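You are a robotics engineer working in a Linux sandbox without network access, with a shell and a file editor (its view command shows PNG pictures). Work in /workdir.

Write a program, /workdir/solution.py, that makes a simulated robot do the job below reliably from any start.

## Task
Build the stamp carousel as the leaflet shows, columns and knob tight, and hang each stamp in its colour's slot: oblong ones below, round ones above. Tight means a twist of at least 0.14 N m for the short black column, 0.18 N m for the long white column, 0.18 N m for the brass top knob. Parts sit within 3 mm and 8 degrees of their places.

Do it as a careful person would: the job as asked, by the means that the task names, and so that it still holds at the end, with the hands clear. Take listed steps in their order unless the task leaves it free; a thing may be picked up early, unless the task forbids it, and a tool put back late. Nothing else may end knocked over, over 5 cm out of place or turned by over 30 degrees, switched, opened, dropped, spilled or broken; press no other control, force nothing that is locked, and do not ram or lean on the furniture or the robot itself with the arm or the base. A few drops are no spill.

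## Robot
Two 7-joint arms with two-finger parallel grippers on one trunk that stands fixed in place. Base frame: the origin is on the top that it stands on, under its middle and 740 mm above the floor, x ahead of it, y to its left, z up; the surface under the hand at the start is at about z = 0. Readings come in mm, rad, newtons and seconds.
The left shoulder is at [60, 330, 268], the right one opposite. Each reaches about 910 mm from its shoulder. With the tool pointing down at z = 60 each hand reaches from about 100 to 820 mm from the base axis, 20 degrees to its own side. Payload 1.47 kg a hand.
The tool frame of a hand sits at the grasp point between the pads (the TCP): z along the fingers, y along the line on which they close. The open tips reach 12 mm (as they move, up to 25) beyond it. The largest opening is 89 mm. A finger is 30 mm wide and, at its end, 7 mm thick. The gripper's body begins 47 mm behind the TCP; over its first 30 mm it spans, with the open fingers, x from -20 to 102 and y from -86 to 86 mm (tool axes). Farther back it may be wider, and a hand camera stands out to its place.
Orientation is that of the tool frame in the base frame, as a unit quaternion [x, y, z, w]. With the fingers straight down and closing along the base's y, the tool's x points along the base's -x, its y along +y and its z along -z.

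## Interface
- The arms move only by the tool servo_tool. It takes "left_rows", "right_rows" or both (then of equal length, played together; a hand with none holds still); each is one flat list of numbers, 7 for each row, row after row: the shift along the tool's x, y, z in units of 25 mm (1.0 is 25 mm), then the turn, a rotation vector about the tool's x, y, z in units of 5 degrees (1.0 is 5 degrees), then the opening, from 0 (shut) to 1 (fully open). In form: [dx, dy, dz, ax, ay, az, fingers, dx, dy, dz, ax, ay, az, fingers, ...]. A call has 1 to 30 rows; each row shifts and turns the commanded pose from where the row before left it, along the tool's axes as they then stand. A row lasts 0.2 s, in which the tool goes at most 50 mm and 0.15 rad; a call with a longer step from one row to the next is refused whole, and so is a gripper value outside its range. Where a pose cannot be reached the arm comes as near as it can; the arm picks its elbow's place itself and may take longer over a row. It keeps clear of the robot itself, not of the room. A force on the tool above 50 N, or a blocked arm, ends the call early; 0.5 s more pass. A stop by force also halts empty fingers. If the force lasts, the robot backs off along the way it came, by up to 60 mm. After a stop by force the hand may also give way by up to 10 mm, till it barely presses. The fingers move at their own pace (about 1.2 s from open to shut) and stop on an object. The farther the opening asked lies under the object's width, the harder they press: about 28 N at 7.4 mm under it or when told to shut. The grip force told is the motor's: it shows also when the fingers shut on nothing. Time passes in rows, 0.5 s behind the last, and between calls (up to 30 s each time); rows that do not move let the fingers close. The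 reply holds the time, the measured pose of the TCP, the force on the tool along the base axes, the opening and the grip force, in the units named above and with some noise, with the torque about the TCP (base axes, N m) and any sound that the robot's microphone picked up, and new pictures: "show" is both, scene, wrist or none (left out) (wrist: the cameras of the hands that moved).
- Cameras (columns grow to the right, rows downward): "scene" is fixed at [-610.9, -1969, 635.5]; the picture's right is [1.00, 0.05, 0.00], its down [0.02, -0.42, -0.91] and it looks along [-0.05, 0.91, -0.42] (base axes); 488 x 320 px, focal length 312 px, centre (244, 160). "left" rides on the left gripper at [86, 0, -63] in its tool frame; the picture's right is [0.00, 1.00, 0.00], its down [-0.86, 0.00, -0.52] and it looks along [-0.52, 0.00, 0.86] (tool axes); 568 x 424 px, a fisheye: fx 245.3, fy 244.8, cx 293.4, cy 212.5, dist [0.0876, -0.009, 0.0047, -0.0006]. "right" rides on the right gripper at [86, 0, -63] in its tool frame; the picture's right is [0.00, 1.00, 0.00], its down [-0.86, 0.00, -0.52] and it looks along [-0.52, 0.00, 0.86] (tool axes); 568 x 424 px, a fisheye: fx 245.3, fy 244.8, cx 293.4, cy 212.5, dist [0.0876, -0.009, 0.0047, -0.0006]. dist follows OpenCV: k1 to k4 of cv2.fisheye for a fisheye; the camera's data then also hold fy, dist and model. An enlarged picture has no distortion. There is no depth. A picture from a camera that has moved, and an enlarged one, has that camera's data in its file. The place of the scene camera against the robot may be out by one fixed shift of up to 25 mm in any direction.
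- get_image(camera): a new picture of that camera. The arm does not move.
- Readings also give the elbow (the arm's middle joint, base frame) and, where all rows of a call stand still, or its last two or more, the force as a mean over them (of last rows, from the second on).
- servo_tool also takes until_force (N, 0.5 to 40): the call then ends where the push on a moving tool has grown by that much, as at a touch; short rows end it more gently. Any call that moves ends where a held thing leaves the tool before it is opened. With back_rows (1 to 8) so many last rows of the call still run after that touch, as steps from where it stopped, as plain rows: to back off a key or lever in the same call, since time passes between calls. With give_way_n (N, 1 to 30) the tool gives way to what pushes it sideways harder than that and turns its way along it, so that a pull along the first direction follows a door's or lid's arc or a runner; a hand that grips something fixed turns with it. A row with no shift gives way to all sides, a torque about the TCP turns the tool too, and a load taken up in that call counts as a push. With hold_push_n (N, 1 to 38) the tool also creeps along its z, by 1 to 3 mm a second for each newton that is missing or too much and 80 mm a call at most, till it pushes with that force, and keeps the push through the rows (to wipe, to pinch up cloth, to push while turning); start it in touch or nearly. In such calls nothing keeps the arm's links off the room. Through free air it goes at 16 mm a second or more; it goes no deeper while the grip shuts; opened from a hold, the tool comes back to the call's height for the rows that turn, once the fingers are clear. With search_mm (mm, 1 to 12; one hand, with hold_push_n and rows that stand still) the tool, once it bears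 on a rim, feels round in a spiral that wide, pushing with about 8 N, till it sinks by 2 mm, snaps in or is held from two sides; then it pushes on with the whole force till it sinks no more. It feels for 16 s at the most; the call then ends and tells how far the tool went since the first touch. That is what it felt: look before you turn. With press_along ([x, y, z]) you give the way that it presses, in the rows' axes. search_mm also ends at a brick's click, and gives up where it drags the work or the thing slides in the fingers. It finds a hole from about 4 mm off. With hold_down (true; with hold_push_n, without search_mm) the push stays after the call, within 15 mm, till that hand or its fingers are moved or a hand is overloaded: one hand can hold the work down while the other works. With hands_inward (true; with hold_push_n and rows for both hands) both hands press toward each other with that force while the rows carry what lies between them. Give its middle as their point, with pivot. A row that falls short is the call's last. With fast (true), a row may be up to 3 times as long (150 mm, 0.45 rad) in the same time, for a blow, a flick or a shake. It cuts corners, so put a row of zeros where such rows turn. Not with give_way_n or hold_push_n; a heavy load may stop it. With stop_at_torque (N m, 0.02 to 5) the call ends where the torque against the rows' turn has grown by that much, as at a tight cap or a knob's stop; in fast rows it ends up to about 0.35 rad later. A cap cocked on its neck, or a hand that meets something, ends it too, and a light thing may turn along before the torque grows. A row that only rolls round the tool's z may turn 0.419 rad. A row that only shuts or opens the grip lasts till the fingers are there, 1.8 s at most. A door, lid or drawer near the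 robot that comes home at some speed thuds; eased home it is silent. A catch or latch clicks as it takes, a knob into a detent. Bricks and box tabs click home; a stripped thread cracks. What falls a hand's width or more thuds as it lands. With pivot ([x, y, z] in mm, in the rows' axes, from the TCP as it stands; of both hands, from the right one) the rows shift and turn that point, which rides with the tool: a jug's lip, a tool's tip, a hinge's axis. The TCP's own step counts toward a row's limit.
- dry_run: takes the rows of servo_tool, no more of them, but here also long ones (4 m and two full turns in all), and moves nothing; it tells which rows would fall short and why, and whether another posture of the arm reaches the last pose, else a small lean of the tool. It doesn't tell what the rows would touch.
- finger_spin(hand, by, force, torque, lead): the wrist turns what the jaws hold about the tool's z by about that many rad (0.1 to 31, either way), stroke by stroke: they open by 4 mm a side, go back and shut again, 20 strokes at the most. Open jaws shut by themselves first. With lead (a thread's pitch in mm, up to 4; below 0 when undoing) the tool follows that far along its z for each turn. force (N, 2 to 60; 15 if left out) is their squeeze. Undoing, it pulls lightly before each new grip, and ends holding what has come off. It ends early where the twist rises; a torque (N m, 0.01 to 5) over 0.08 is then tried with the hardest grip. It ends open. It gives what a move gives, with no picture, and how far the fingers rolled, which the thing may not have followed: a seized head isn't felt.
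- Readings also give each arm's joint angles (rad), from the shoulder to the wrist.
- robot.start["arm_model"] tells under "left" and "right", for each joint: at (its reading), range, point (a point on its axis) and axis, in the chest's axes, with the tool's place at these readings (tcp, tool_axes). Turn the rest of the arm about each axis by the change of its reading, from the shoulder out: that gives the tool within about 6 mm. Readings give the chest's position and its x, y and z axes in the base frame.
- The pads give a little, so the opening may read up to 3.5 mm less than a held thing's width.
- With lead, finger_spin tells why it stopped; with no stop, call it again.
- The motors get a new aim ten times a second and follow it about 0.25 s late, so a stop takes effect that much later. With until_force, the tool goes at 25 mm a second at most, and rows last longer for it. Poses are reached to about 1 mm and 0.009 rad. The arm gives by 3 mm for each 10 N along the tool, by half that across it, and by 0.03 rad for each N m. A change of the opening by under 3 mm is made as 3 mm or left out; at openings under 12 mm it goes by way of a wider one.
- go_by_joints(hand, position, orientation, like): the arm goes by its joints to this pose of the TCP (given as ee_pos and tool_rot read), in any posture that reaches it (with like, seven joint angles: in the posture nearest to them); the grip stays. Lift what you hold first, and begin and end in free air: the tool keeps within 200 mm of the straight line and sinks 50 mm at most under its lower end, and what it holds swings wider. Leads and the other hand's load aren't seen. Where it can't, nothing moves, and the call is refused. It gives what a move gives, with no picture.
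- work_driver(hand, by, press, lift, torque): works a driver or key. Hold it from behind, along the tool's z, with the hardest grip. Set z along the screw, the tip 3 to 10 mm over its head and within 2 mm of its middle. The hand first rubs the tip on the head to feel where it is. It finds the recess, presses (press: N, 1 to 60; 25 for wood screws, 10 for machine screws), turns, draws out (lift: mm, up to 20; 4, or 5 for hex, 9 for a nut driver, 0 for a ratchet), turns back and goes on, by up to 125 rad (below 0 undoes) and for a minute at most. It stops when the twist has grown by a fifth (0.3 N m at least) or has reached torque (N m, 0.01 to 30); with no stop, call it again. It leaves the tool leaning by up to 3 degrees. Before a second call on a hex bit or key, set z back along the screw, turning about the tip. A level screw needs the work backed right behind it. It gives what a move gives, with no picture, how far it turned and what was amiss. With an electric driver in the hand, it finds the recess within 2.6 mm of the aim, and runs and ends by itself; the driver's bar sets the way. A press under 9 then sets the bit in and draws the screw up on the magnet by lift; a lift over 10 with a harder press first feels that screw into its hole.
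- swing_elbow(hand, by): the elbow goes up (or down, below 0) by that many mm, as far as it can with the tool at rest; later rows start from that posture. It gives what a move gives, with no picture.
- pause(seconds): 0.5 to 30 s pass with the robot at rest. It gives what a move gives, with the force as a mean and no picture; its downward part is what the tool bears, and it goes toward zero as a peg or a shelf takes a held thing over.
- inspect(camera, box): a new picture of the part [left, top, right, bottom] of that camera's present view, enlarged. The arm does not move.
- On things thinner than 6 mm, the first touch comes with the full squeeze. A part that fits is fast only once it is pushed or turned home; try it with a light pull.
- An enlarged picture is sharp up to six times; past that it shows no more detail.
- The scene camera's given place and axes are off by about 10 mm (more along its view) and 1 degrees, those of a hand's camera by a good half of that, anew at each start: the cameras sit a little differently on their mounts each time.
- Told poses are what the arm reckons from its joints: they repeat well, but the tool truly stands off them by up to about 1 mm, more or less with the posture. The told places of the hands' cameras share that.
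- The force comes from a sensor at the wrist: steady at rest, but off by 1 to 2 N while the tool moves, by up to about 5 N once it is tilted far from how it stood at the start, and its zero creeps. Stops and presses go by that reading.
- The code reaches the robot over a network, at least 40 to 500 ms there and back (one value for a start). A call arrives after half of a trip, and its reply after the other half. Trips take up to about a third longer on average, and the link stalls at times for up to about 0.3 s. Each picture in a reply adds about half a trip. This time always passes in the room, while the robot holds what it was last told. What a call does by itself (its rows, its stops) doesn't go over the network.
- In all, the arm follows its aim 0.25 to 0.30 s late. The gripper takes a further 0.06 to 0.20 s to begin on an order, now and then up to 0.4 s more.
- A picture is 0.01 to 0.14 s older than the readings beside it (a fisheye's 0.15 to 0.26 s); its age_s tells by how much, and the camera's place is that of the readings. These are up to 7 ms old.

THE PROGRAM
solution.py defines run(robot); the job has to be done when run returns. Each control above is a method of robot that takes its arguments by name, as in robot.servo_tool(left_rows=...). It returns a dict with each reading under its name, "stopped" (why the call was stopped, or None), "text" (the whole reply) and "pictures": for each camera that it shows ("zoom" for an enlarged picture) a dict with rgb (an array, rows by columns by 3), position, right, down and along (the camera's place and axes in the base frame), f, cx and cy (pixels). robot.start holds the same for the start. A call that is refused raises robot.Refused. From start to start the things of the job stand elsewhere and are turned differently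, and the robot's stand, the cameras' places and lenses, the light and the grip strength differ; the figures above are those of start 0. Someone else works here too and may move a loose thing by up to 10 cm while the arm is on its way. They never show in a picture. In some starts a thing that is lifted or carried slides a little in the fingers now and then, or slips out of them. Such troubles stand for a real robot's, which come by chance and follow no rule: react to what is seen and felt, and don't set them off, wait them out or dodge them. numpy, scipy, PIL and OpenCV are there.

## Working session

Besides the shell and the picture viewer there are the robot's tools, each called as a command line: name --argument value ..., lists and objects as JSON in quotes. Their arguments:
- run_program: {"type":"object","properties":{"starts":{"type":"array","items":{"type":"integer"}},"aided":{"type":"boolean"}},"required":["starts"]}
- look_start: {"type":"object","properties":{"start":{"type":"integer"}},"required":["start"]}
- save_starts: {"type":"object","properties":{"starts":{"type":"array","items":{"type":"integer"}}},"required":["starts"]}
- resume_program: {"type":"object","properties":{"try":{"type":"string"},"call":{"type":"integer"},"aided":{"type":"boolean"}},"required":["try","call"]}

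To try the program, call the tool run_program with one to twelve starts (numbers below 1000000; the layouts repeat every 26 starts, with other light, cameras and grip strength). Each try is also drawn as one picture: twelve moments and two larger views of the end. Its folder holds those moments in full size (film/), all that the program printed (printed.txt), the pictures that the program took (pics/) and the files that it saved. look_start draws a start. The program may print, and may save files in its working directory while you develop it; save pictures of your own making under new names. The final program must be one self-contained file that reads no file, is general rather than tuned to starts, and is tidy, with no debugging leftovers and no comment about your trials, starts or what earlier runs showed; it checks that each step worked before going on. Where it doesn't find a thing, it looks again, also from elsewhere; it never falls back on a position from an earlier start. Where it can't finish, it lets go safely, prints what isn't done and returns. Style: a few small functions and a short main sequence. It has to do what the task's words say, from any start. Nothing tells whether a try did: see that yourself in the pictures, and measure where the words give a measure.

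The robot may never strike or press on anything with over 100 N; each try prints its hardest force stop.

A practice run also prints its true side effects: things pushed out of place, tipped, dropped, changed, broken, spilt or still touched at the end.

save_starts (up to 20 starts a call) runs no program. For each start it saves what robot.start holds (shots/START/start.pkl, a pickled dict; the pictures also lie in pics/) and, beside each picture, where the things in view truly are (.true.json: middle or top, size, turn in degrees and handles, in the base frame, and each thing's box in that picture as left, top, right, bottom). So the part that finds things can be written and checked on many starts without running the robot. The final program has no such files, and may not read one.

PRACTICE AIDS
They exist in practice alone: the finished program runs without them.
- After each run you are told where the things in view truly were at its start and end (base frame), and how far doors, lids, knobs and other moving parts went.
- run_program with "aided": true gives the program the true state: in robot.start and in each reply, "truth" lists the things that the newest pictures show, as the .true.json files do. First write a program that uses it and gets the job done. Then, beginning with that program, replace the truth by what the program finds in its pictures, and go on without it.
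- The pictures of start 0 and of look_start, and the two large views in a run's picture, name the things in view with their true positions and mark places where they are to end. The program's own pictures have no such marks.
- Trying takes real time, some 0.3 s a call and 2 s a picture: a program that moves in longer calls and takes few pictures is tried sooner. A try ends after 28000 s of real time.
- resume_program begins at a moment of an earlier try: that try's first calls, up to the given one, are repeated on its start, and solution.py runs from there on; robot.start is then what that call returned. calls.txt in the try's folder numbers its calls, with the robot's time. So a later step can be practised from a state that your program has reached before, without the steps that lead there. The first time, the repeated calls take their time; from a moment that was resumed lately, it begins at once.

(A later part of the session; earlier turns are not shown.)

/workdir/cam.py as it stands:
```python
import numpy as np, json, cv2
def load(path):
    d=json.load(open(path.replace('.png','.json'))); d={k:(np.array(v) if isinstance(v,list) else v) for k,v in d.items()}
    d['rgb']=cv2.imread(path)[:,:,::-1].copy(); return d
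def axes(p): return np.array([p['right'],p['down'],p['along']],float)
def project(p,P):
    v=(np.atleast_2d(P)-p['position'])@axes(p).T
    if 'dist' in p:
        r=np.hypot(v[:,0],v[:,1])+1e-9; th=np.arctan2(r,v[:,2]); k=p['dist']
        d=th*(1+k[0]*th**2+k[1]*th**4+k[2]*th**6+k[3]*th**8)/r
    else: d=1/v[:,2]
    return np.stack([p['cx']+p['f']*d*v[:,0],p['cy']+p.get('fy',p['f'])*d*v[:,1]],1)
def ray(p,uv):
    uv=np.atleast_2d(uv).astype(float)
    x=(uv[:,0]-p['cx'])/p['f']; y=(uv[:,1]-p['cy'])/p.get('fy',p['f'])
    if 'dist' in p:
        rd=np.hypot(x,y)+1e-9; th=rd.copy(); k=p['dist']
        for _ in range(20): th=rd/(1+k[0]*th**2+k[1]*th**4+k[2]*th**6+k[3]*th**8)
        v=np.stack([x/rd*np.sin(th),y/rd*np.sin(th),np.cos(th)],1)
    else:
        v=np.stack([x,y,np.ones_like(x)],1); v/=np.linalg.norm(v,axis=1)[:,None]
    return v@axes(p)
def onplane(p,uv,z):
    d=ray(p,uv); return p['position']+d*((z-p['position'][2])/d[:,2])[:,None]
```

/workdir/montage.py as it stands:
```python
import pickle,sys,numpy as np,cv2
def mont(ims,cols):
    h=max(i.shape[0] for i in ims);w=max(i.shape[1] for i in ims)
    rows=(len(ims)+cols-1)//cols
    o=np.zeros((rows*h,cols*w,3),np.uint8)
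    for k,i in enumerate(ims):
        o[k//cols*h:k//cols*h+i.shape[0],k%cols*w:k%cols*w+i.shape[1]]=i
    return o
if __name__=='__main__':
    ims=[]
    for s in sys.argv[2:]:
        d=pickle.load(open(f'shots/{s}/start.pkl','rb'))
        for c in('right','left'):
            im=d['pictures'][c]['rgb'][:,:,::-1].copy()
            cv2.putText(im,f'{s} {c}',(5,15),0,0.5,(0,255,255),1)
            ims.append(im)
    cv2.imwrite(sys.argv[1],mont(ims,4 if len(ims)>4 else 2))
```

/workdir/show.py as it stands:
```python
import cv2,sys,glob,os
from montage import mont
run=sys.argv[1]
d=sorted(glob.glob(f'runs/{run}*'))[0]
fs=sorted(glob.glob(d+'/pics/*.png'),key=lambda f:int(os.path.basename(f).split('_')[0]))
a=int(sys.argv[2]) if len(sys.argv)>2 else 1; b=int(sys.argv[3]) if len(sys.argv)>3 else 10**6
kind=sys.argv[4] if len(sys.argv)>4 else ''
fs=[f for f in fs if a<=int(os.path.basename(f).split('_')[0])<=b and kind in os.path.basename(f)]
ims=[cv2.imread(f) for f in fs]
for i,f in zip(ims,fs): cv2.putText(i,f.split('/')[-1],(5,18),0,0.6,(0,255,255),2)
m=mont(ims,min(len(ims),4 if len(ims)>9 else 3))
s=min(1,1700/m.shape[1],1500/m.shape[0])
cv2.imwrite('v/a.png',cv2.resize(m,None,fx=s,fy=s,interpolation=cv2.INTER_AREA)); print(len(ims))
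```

```bash
cd /workdir && python3 - <<'E'
import json,glob,pickle,numpy as np,cv2
from montage import mont
sz={}
for f in glob.glob('shots/*/pics/*.true.json'):
    for t in json.load(open(f))['things']:
        k=t['name'] if 'stamp' not in t['name'] else t['name'].split(' ',1)[1]
        sz.setdefault(k,set()).add((tuple(t['size']),tuple(t['foot_top_z'])))
for k,v in sz.items(): print(k,list(v)[:4])
def T(s):
    d={}
    for f in glob.glob(f'shots/{s}/pics/*.true.json'):
        for t in json.load(open(f))['things']: d[t['name']]=t['centre'][:2]+[t['yaw']]
    return d
for a,b in((5,31),(5,57),(0,26),(12,38)):
    A,B=T(a),T(b); print(a,b,len(A),len(B),max(np.abs(np.array(A[k])-B[k]).max() for k in A if k in B))
    pa,pb=[pickle.load(open(f'shots/{s}/start.pkl','rb')) for s in(a,b)]; print(pa['left_ee_pos'],pb['left_ee_pos'],pa['right_ee_pos'],pb['right_ee_pos'])
ims=[]
for s in list(range(26,52))+[57,83,109,135,64,65,76,90,91,102,116,117,128,161]:
    d=pickle.load(open(f'shots/{s}/start.pkl','rb')); h='left'
    im=d['pictures'][h]['rgb'][:,:,::-1].copy(); cv2.putText(im,f'{s}{h[0]}',(5,35),0,1.2,(0,255,255),2); ims.append(cv2.resize(im,None,fx=.42,fy=.42,interpolation=cv2.INTER_AREA))
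cv2.imwrite('v/a.png',mont(ims,7))
E
```

```text
large slotted disc [((183.0, 183.0, 16.0), (0.0, 16.0))]
oblong stamp [((42.0, 22.0, 65.0), (0.0, 65.0))]
small slotted disc [((133.0, 134.0, 16.0), (0.0, 16.0))]
round stamp [((27.0, 27.0, 65.0), (0.0, 65.0))]
short black column [((26.0, 26.0, 86.0), (0.0, 26.0))]
long white column [((26.0, 26.0, 98.0), (0.0, 26.0))]
brass top knob [((32.0, 32.0, 30.0), (0.0, 30.0))]
carousel leaflet [((420.0, 193.0, 265.0), (0.0, 265.0))]
carousel foot [((150.0, 150.0, 33.0), (0.0, 33.0))]
5 31 16 16 0.0
[433.6, 468.3, 302.8] [434.9, 470.8, 291.7] [389.7, -34.2, 277.1] [462.6, 8.7, 288.0]
5 57 16 16 0.0
[433.6, 468.3, 302.8] [361.5, 289.4, 325.4] [389.7, -34.2, 277.1] [462.7, -5.7, 248.5]
0 26 16 16 0.0
[378.9, 376.5, 290.0] [382.5, 480.6, 297.0] [389.8, 39.2, 322.3] [555.8, -12.8, 240.0]
12 38 16 16 0.0
[462.5, 13.4, 336.5] [462.9, -3.6, 305.5] [226.7, -694.0, 310.1] [349.7, -430.6, 347.4]
```

View /workdir/v/a.png

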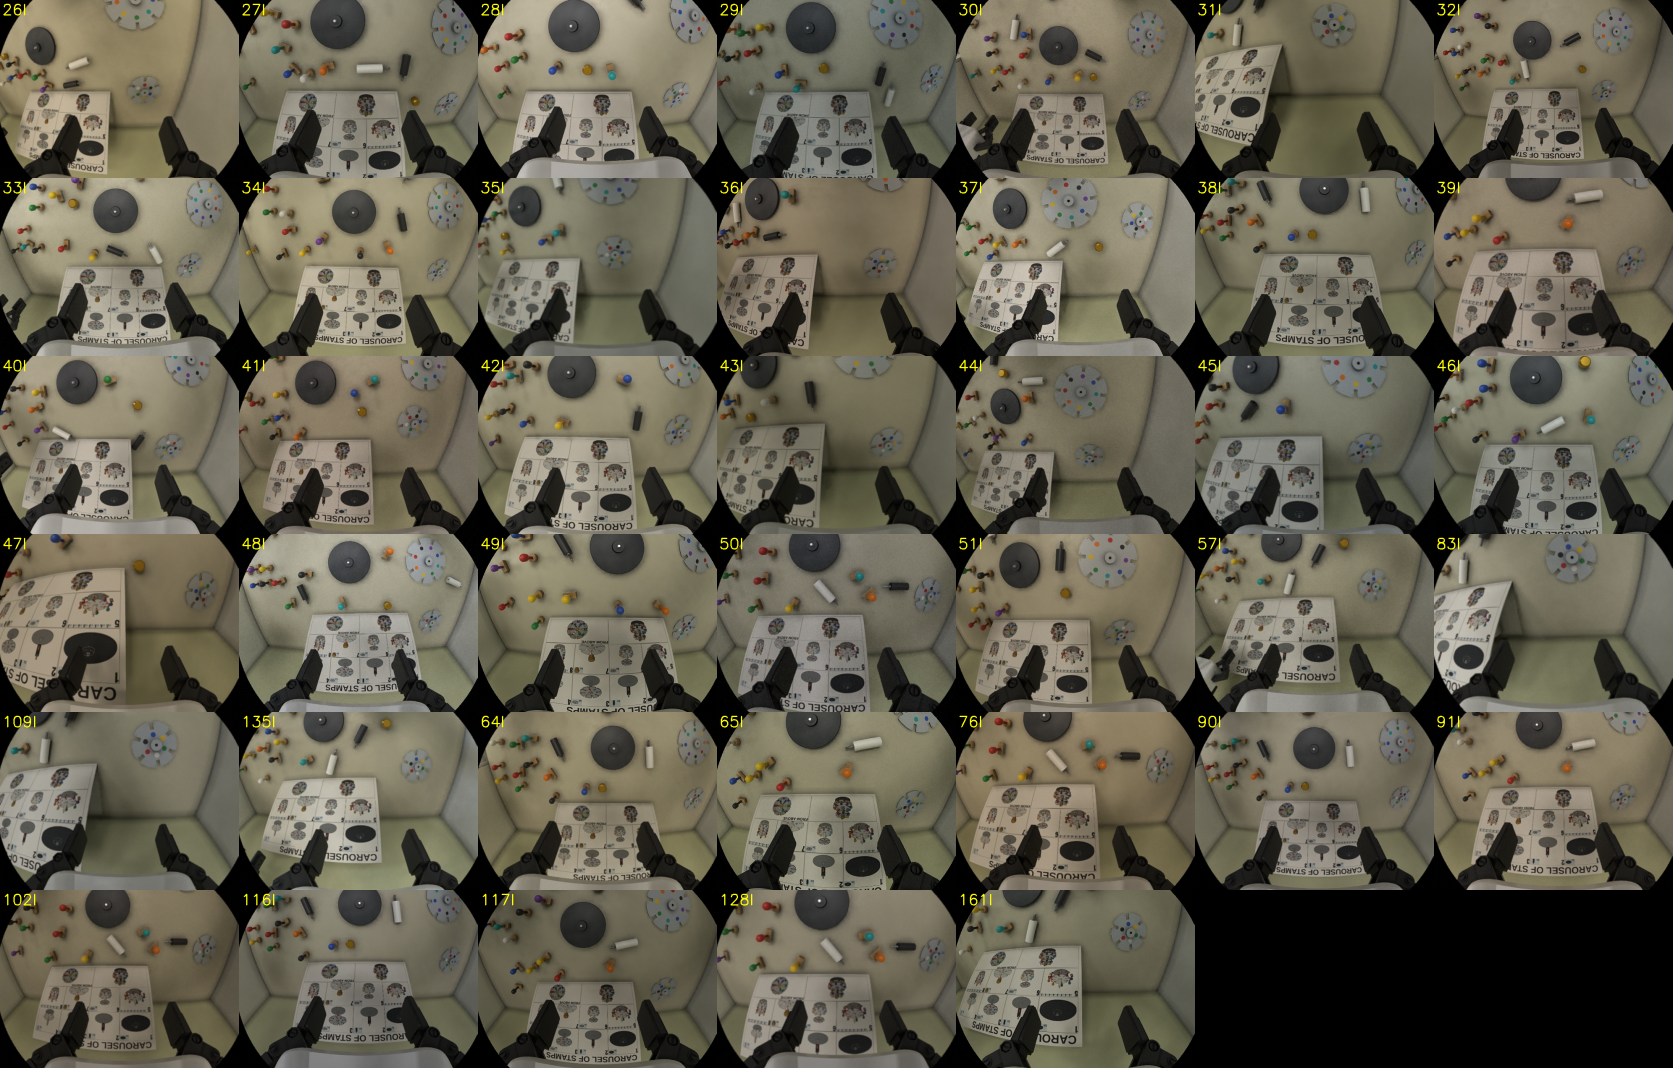

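```bash
cd /workdir && cat > t1.py <<'E'
import json,glob,pickle,numpy as np,cv2,os
from cam import *
from montage import mont
H={}
for s in sorted(map(int,os.listdir('shots'))):
  for h in('left','right'):
    p=load(f'shots/{s}/pics/000_{h}.png'); T=json.load(open(f'shots/{s}/pics/000_{h}.true.json'))['things']
    g=np.array([[x,y,0] for x in range(100,520,15) for y in range(-350,450,15)]); uv=project(p,g)
    ok=(uv[:,0]>40)&(uv[:,0]<530)&(uv[:,1]>5)&(uv[:,1]<230)
    if ok.sum()<100: continue
    im=p['rgb'].astype(float); t=np.median(im[uv[ok,1].astype(int),uv[ok,0].astype(int)],0)
    n=im/t
    for th in T:
        l,a,r,b=th['box']
        if th['name'] in('carousel leaflet','carousel foot') and h=='left': print(s,th['name'],th['centre'],th['yaw'])
        if l<20 or a<0 or r>550 or b>240: continue
        k=th['name'].split()[0] if 'stamp' in th['name'] else th['name'].split()[-1]+th['name'].split()[1][0]
        H.setdefault(k,[]).append(n[a:b,l:r].reshape(-1,3))
pickle.dump(H,open('v/H.pkl','wb'))
ims=[]
for k,v in sorted(H.items()):
    v=np.concatenate(v)+.06; L=np.log(v)
    a=L[:,0]-L[:,1]; b=L[:,2]-(L[:,0]+L[:,1])/2
    def hist(x,y):
        hh=np.histogram2d(-y,x,bins=130,range=[[-1.6,1.6],[-1.6,1.6]])[0]; hh=np.log1p(hh); im=cv2.applyColorMap((hh/hh.max()*255).astype(np.uint8),cv2.COLORMAP_INFERNO); im=cv2.resize(im,(260,260),interpolation=0)
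        for u in np.arange(-1.5,1.6,.5):
            q=int((u+1.6)/3.2*260); im[q,::4]=160; im[::4,q]=160
        return im
    im=hist(a,b); cv2.putText(im,k,(5,20),0,.7,(255,255,255),2); ims.append(im); ims.append(hist(L.max(1),b))
cv2.imwrite('v/a.png',mont(ims,6))
E
python3 t1.py | head -20
```

```text
Traceback (most recent call last):
  File "/workdir/t1.py", line 14, in <module>
    l,a,r,b=th['box']
            ~~^^^^^^^
KeyError: 'box'
```

View /workdir/v/a.png

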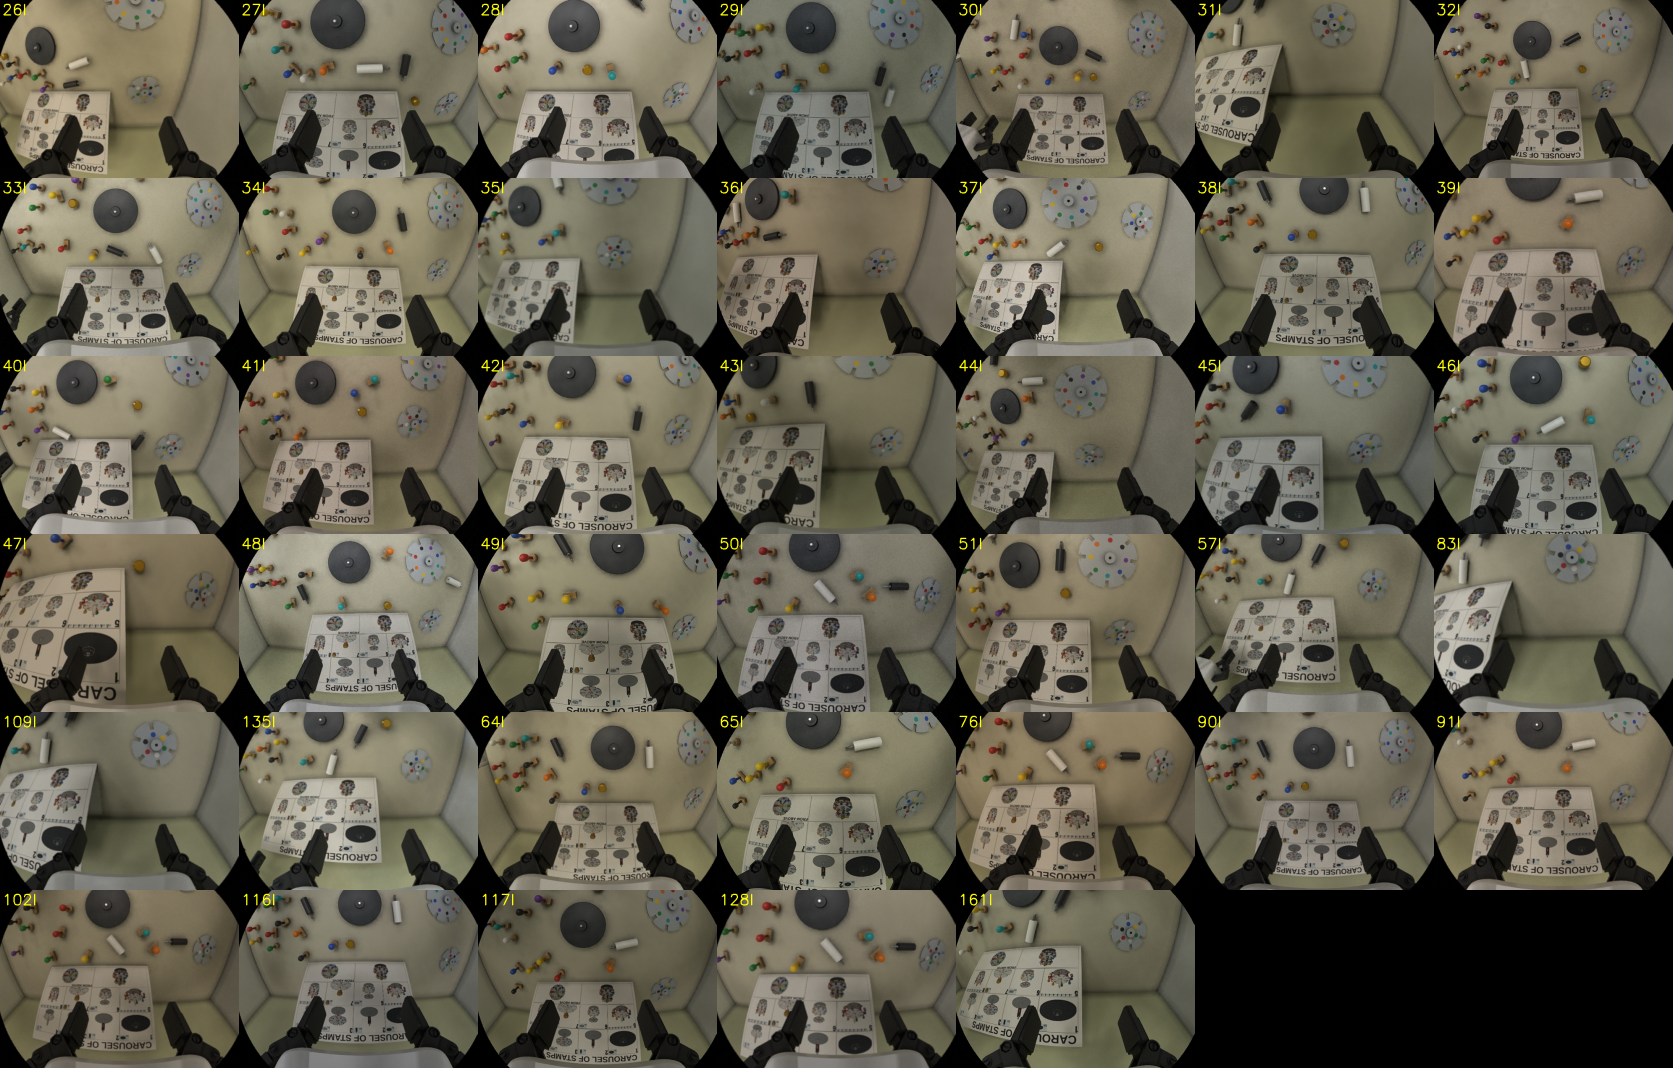

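```bash
cd /workdir && sed -i "s/l,a,r,b=th\['box'\]/l,a,r,b=th.get('box',(0,0,0,0))/; s/ and h=='left': print/: print/" t1.py && python3 t1.py | head -24
```

```text
31 carousel leaflet [482.0, 142.0, 133.0] -90.0
31 carousel foot [168.0, 162.0, 17.0] -90.0
31 carousel leaflet [482.0, 142.0, 133.0] -90.0
31 carousel foot [168.0, 162.0, 17.0] -90.0
```

View /workdir/v/a.png

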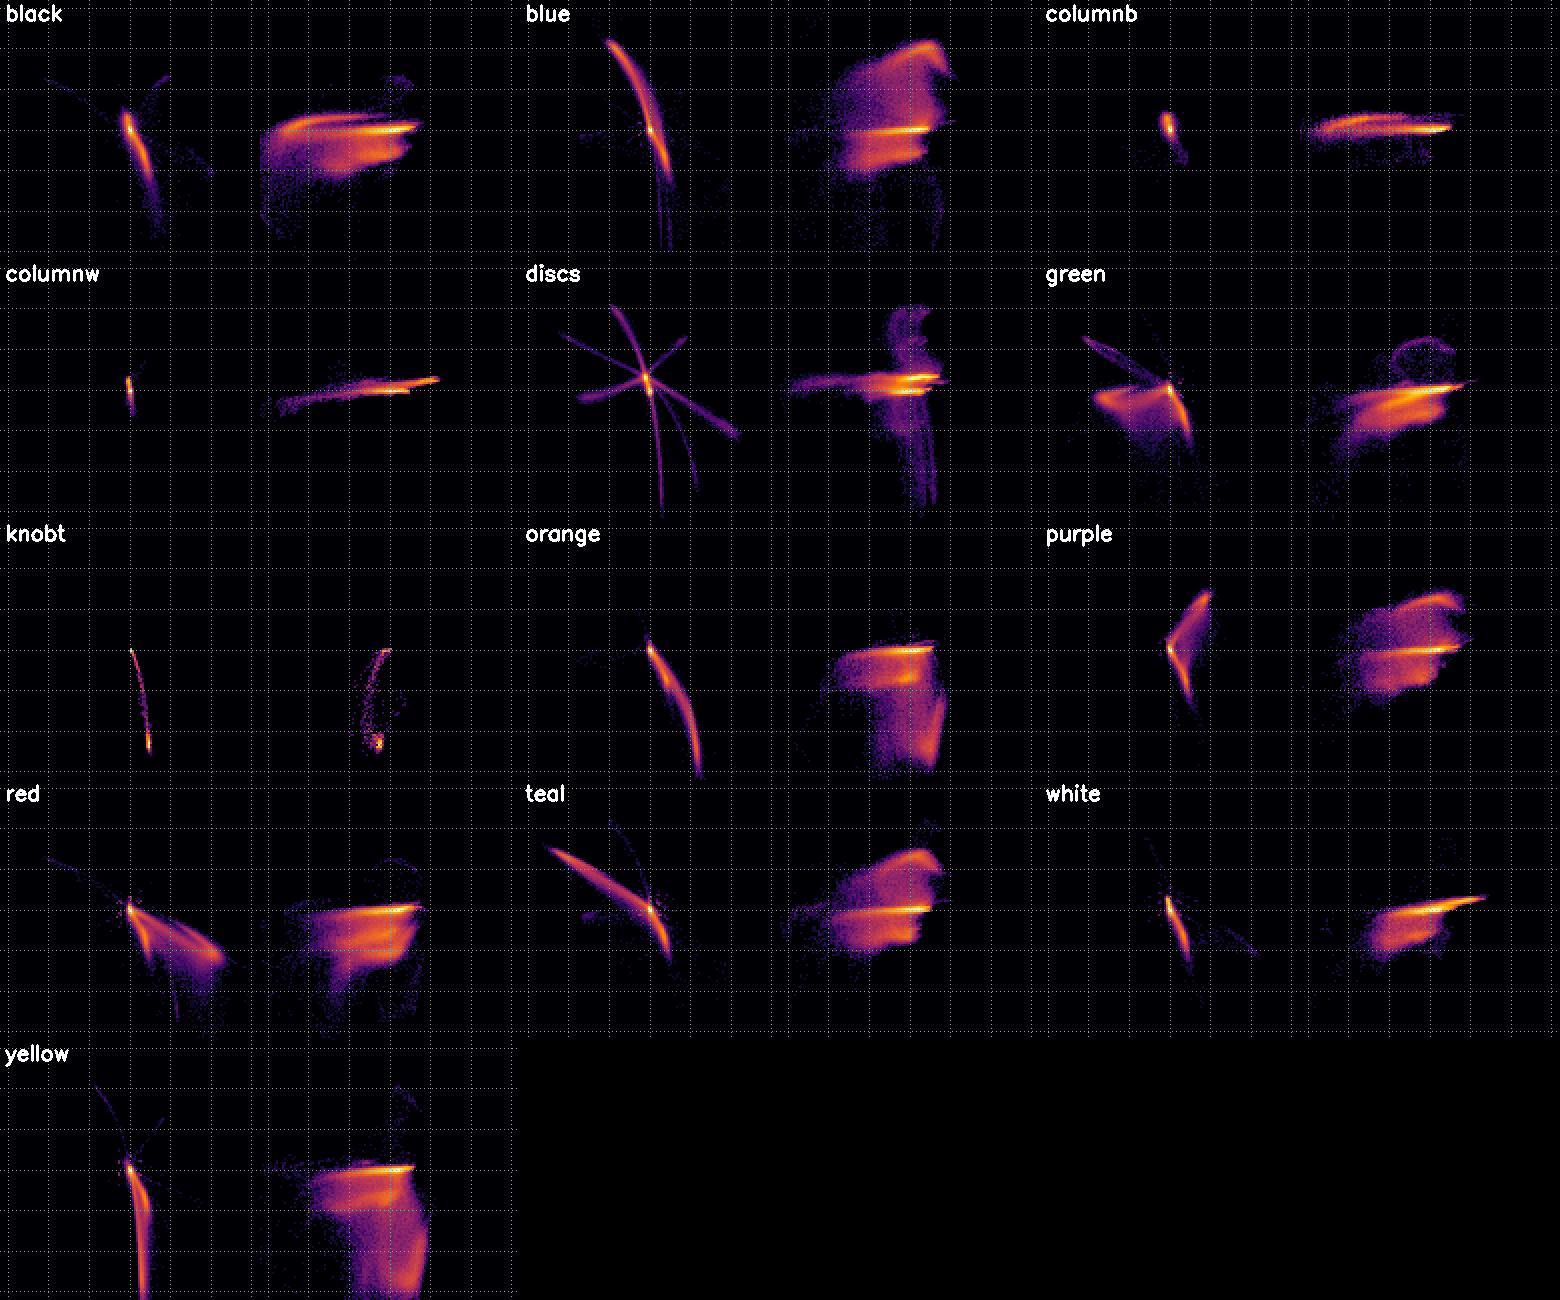

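```bash
cd /workdir && python3 show.py 003 0 999 zoom; ls runs/003_start1/pics/*zoom.png | tr '\n' ' '
```

```text
5
runs/003_start1/pics/006_zoom.png runs/003_start1/pics/007_zoom.png runs/003_start1/pics/008_zoom.png runs/003_start1/pics/009_zoom.png runs/003_start1/pics/010_zoom.png 
```

View /workdir/v/a.png

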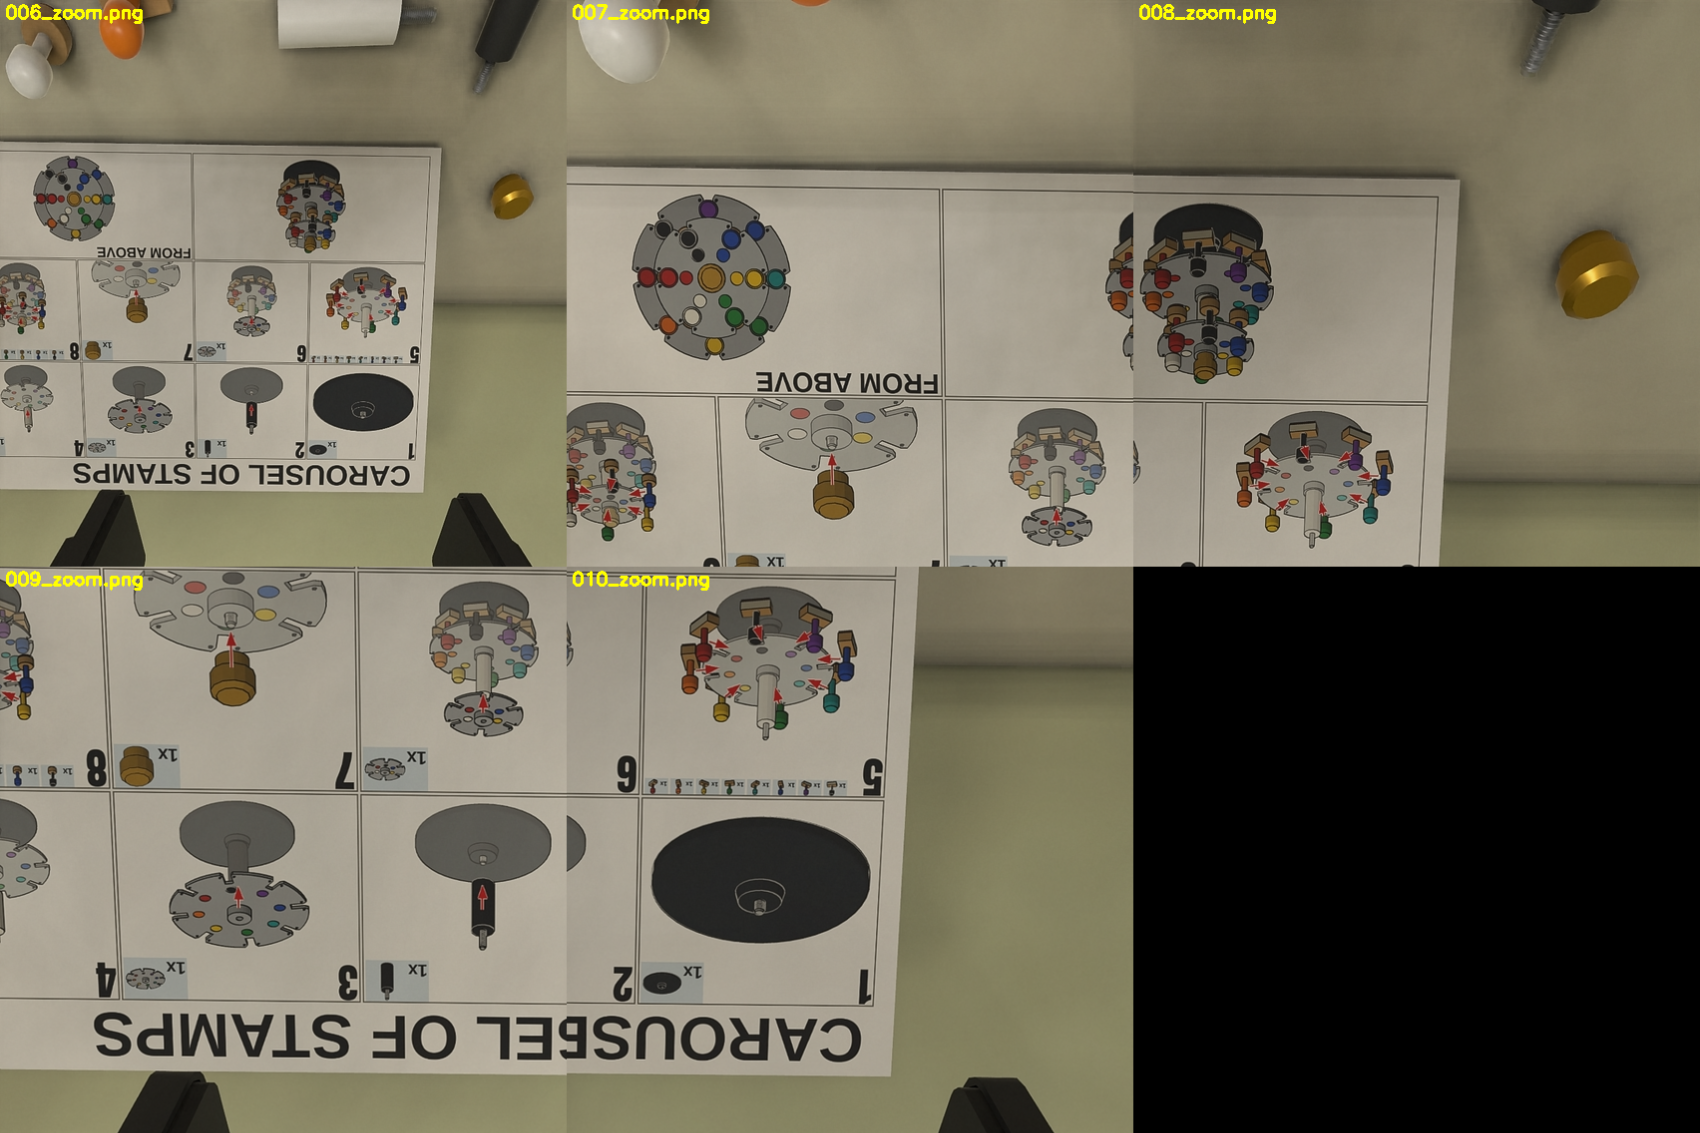

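```bash
cd /workdir && python3 - <<'E'
import cv2
from montage import mont
a=cv2.imread('runs/003_start1/pics/010_zoom.png'); b=cv2.imread('runs/003_start1/pics/008_zoom.png'); print(a.shape)
s=a.shape[0]/566
c=lambda im,l,t,r,b_:cv2.resize(im[int(t*s):int(b_*s),int(l*s):int(r*s)][::-1,::-1],(800,800),interpolation=cv2.INTER_CUBIC)
cv2.imwrite('v/a.png',mont([c(a,95,10,305,220),c(b,0,195,200,395)],2))
E
```

```text
(568, 568, 3)
```

View /workdir/v/a.png

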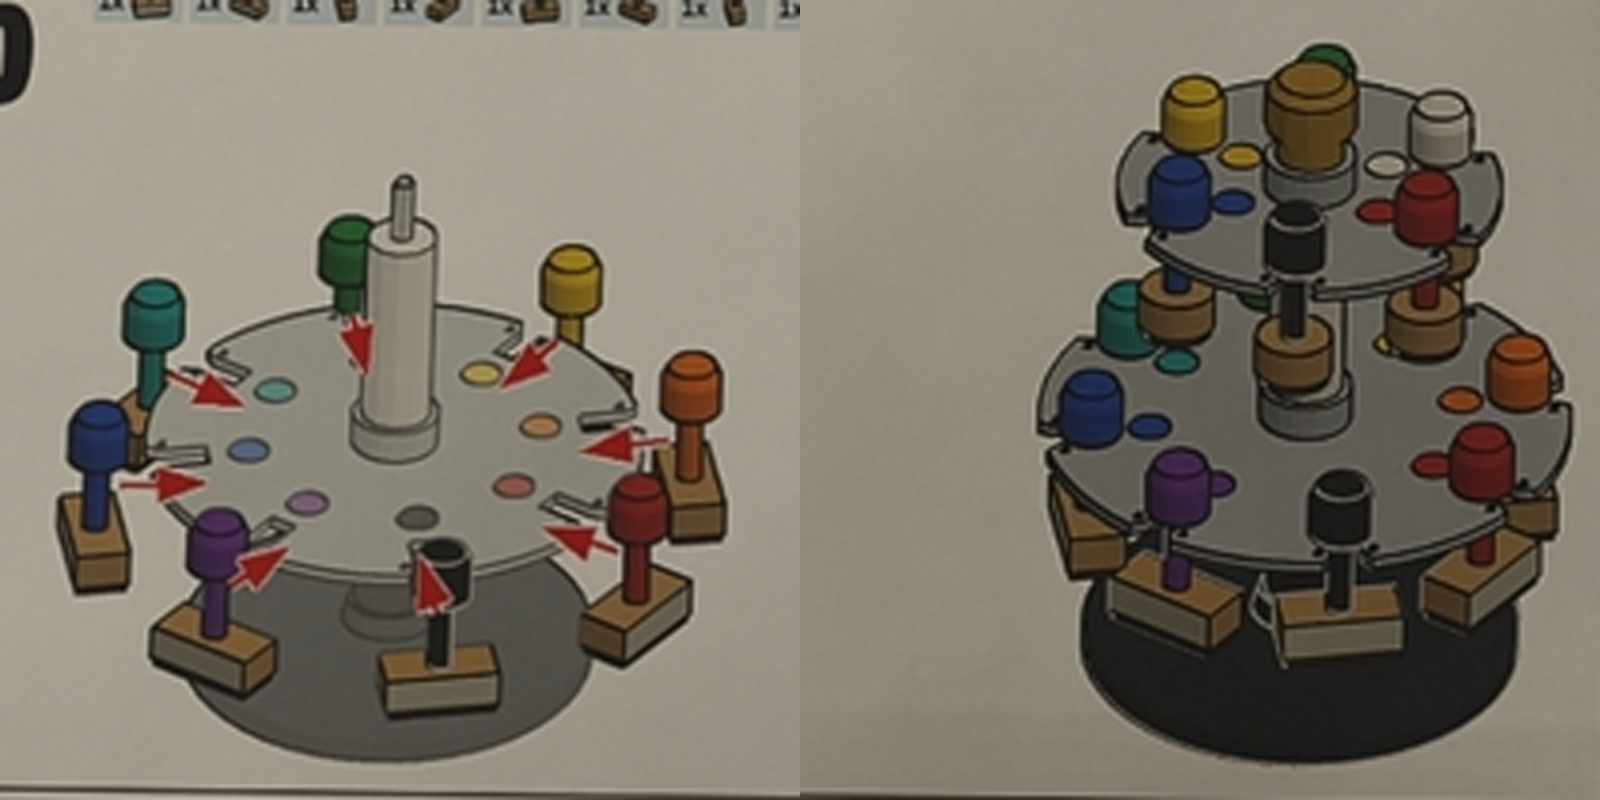

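```bash
cd /workdir && cat > t2.py <<'E'
import numpy as np,cv2,sys
from cam import load
from montage import mont
HUES = {  # logs of red over green and of blue over both, against the table's colour; paler shades too
    'table': [(0, 0), (-0.04, 0.15), (0.02, -0.1)], 'wood': [(0.13, -0.22), (0.22, -0.42)],
    'red': [(0.5, -0.25), (0.95, -0.55)], 'orange': [(0.46, -0.72), (0.58, -1.2)],
    'yellow': [(0.12, -0.75), (0.18, -1.25)], 'green': [(-0.4, -0.06), (-0.75, -0.15)],
    'teal': [(-0.5, 0.35), (-1.05, 0.67)], 'blue': [(-0.17, 0.6), (-0.42, 1.0)], 'purple': [(0.22, 0.35), (0.43, 0.62)]}
NAMES=[*HUES,'black','grey','white']
def tints(rgb,table):
    r,g,b=np.log(rgb/table+0.06).T
    return (r-g).T,(b-(r+g)/2).T,np.maximum(np.maximum(r,g),b).T-0.06
def table_colour(rgb):
    px=rgb[10:240:4,60:510:4].reshape(-1,3); px=px[px.min(1)>35]
    l=np.log(px); a=l[:,0]-l[:,1]; b=l[:,2]-(l[:,0]+l[:,1])/2
    h,xe,ye=np.histogram2d(a,b,bins=[30,40],range=[[-.2,.4],[-.8,-.0]]); h=cv2.GaussianBlur(h,(0,0),1); i=np.unravel_index(h.argmax(),h.shape)
    m=np.hypot(a-xe[i[0]]-.01,b-ye[i[1]]-.01)<.04
    return np.median(px[m],0)
def labels(rgb,table):
    rgb=cv2.GaussianBlur(rgb,(0,0),0.7)
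    a,b,v=tints(rgb,table.astype(np.float32))
    codes=np.array([k for k,shades in enumerate(HUES.values()) for _ in shades])
    lab=codes[np.argmin([(a-p)**2+(b-q)**2 for shades in HUES.values() for p,q in shades],0)]
    cool=b-0.08*v
    bare=((np.abs(a)<.05)&(np.abs(cool)<.04)&(v>-.8)).astype(np.float32)
    v=v-cv2.blur(v*bare,(91,91))/(cv2.blur(bare,(91,91))+.05)
    cool=b-0.08*v
    plain=lab==0
    lab[plain&(cool>.085)]=NAMES.index('grey')
    lab[plain&(v+2*b>.3)&(v>.1)&(cool<.11)|plain&(v>.33)]=NAMES.index('white')
    lab[plain&(v-1.5*cool<-.72)&(v<-.4)]=NAMES.index('black')
    return lab
PAL=np.array([(150,140,110),(140,80,30),(255,0,0),(255,140,0),(255,255,0),(0,170,0),(0,220,220),(0,0,255),(170,0,220),(0,0,0),(120,150,190),(255,255,255)],np.uint8)
fs=['runs/014_start1/pics/165_right.png','runs/014_start1/pics/127_left.png','runs/015_start1/pics/170_right.png','runs/015_start1/pics/183_right.png','runs/009_start1/pics/054_right.png','runs/016_start1/pics/198_right.png','shots/30/pics/000_left.png','shots/35/pics/000_right.png','shots/44/pics/000_right.png']
ims=[]
for f in fs:
    p=load(f); rgb=p['rgb'].astype(np.float32); t=table_colour(rgb); print(t)
    ims+=[p['rgb'][:330,:,::-1],PAL[labels(rgb,t)][:330,:,::-1]]
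m=mont([i.copy() for i in ims],4); cv2.imwrite('v/a.png',cv2.resize(m,None,fx=.8,fy=.8,interpolation=cv2.INTER_AREA))
E
python3 t2.py
```

```text
[150. 142. 117.]
[161. 162. 157.]
[142. 134. 109.]
[144.  136.  112.5]
[178. 169. 146.]
[156. 148. 125.]
[129. 119.  97.]
[111. 111.  94.]
[127. 118.  95.]
```

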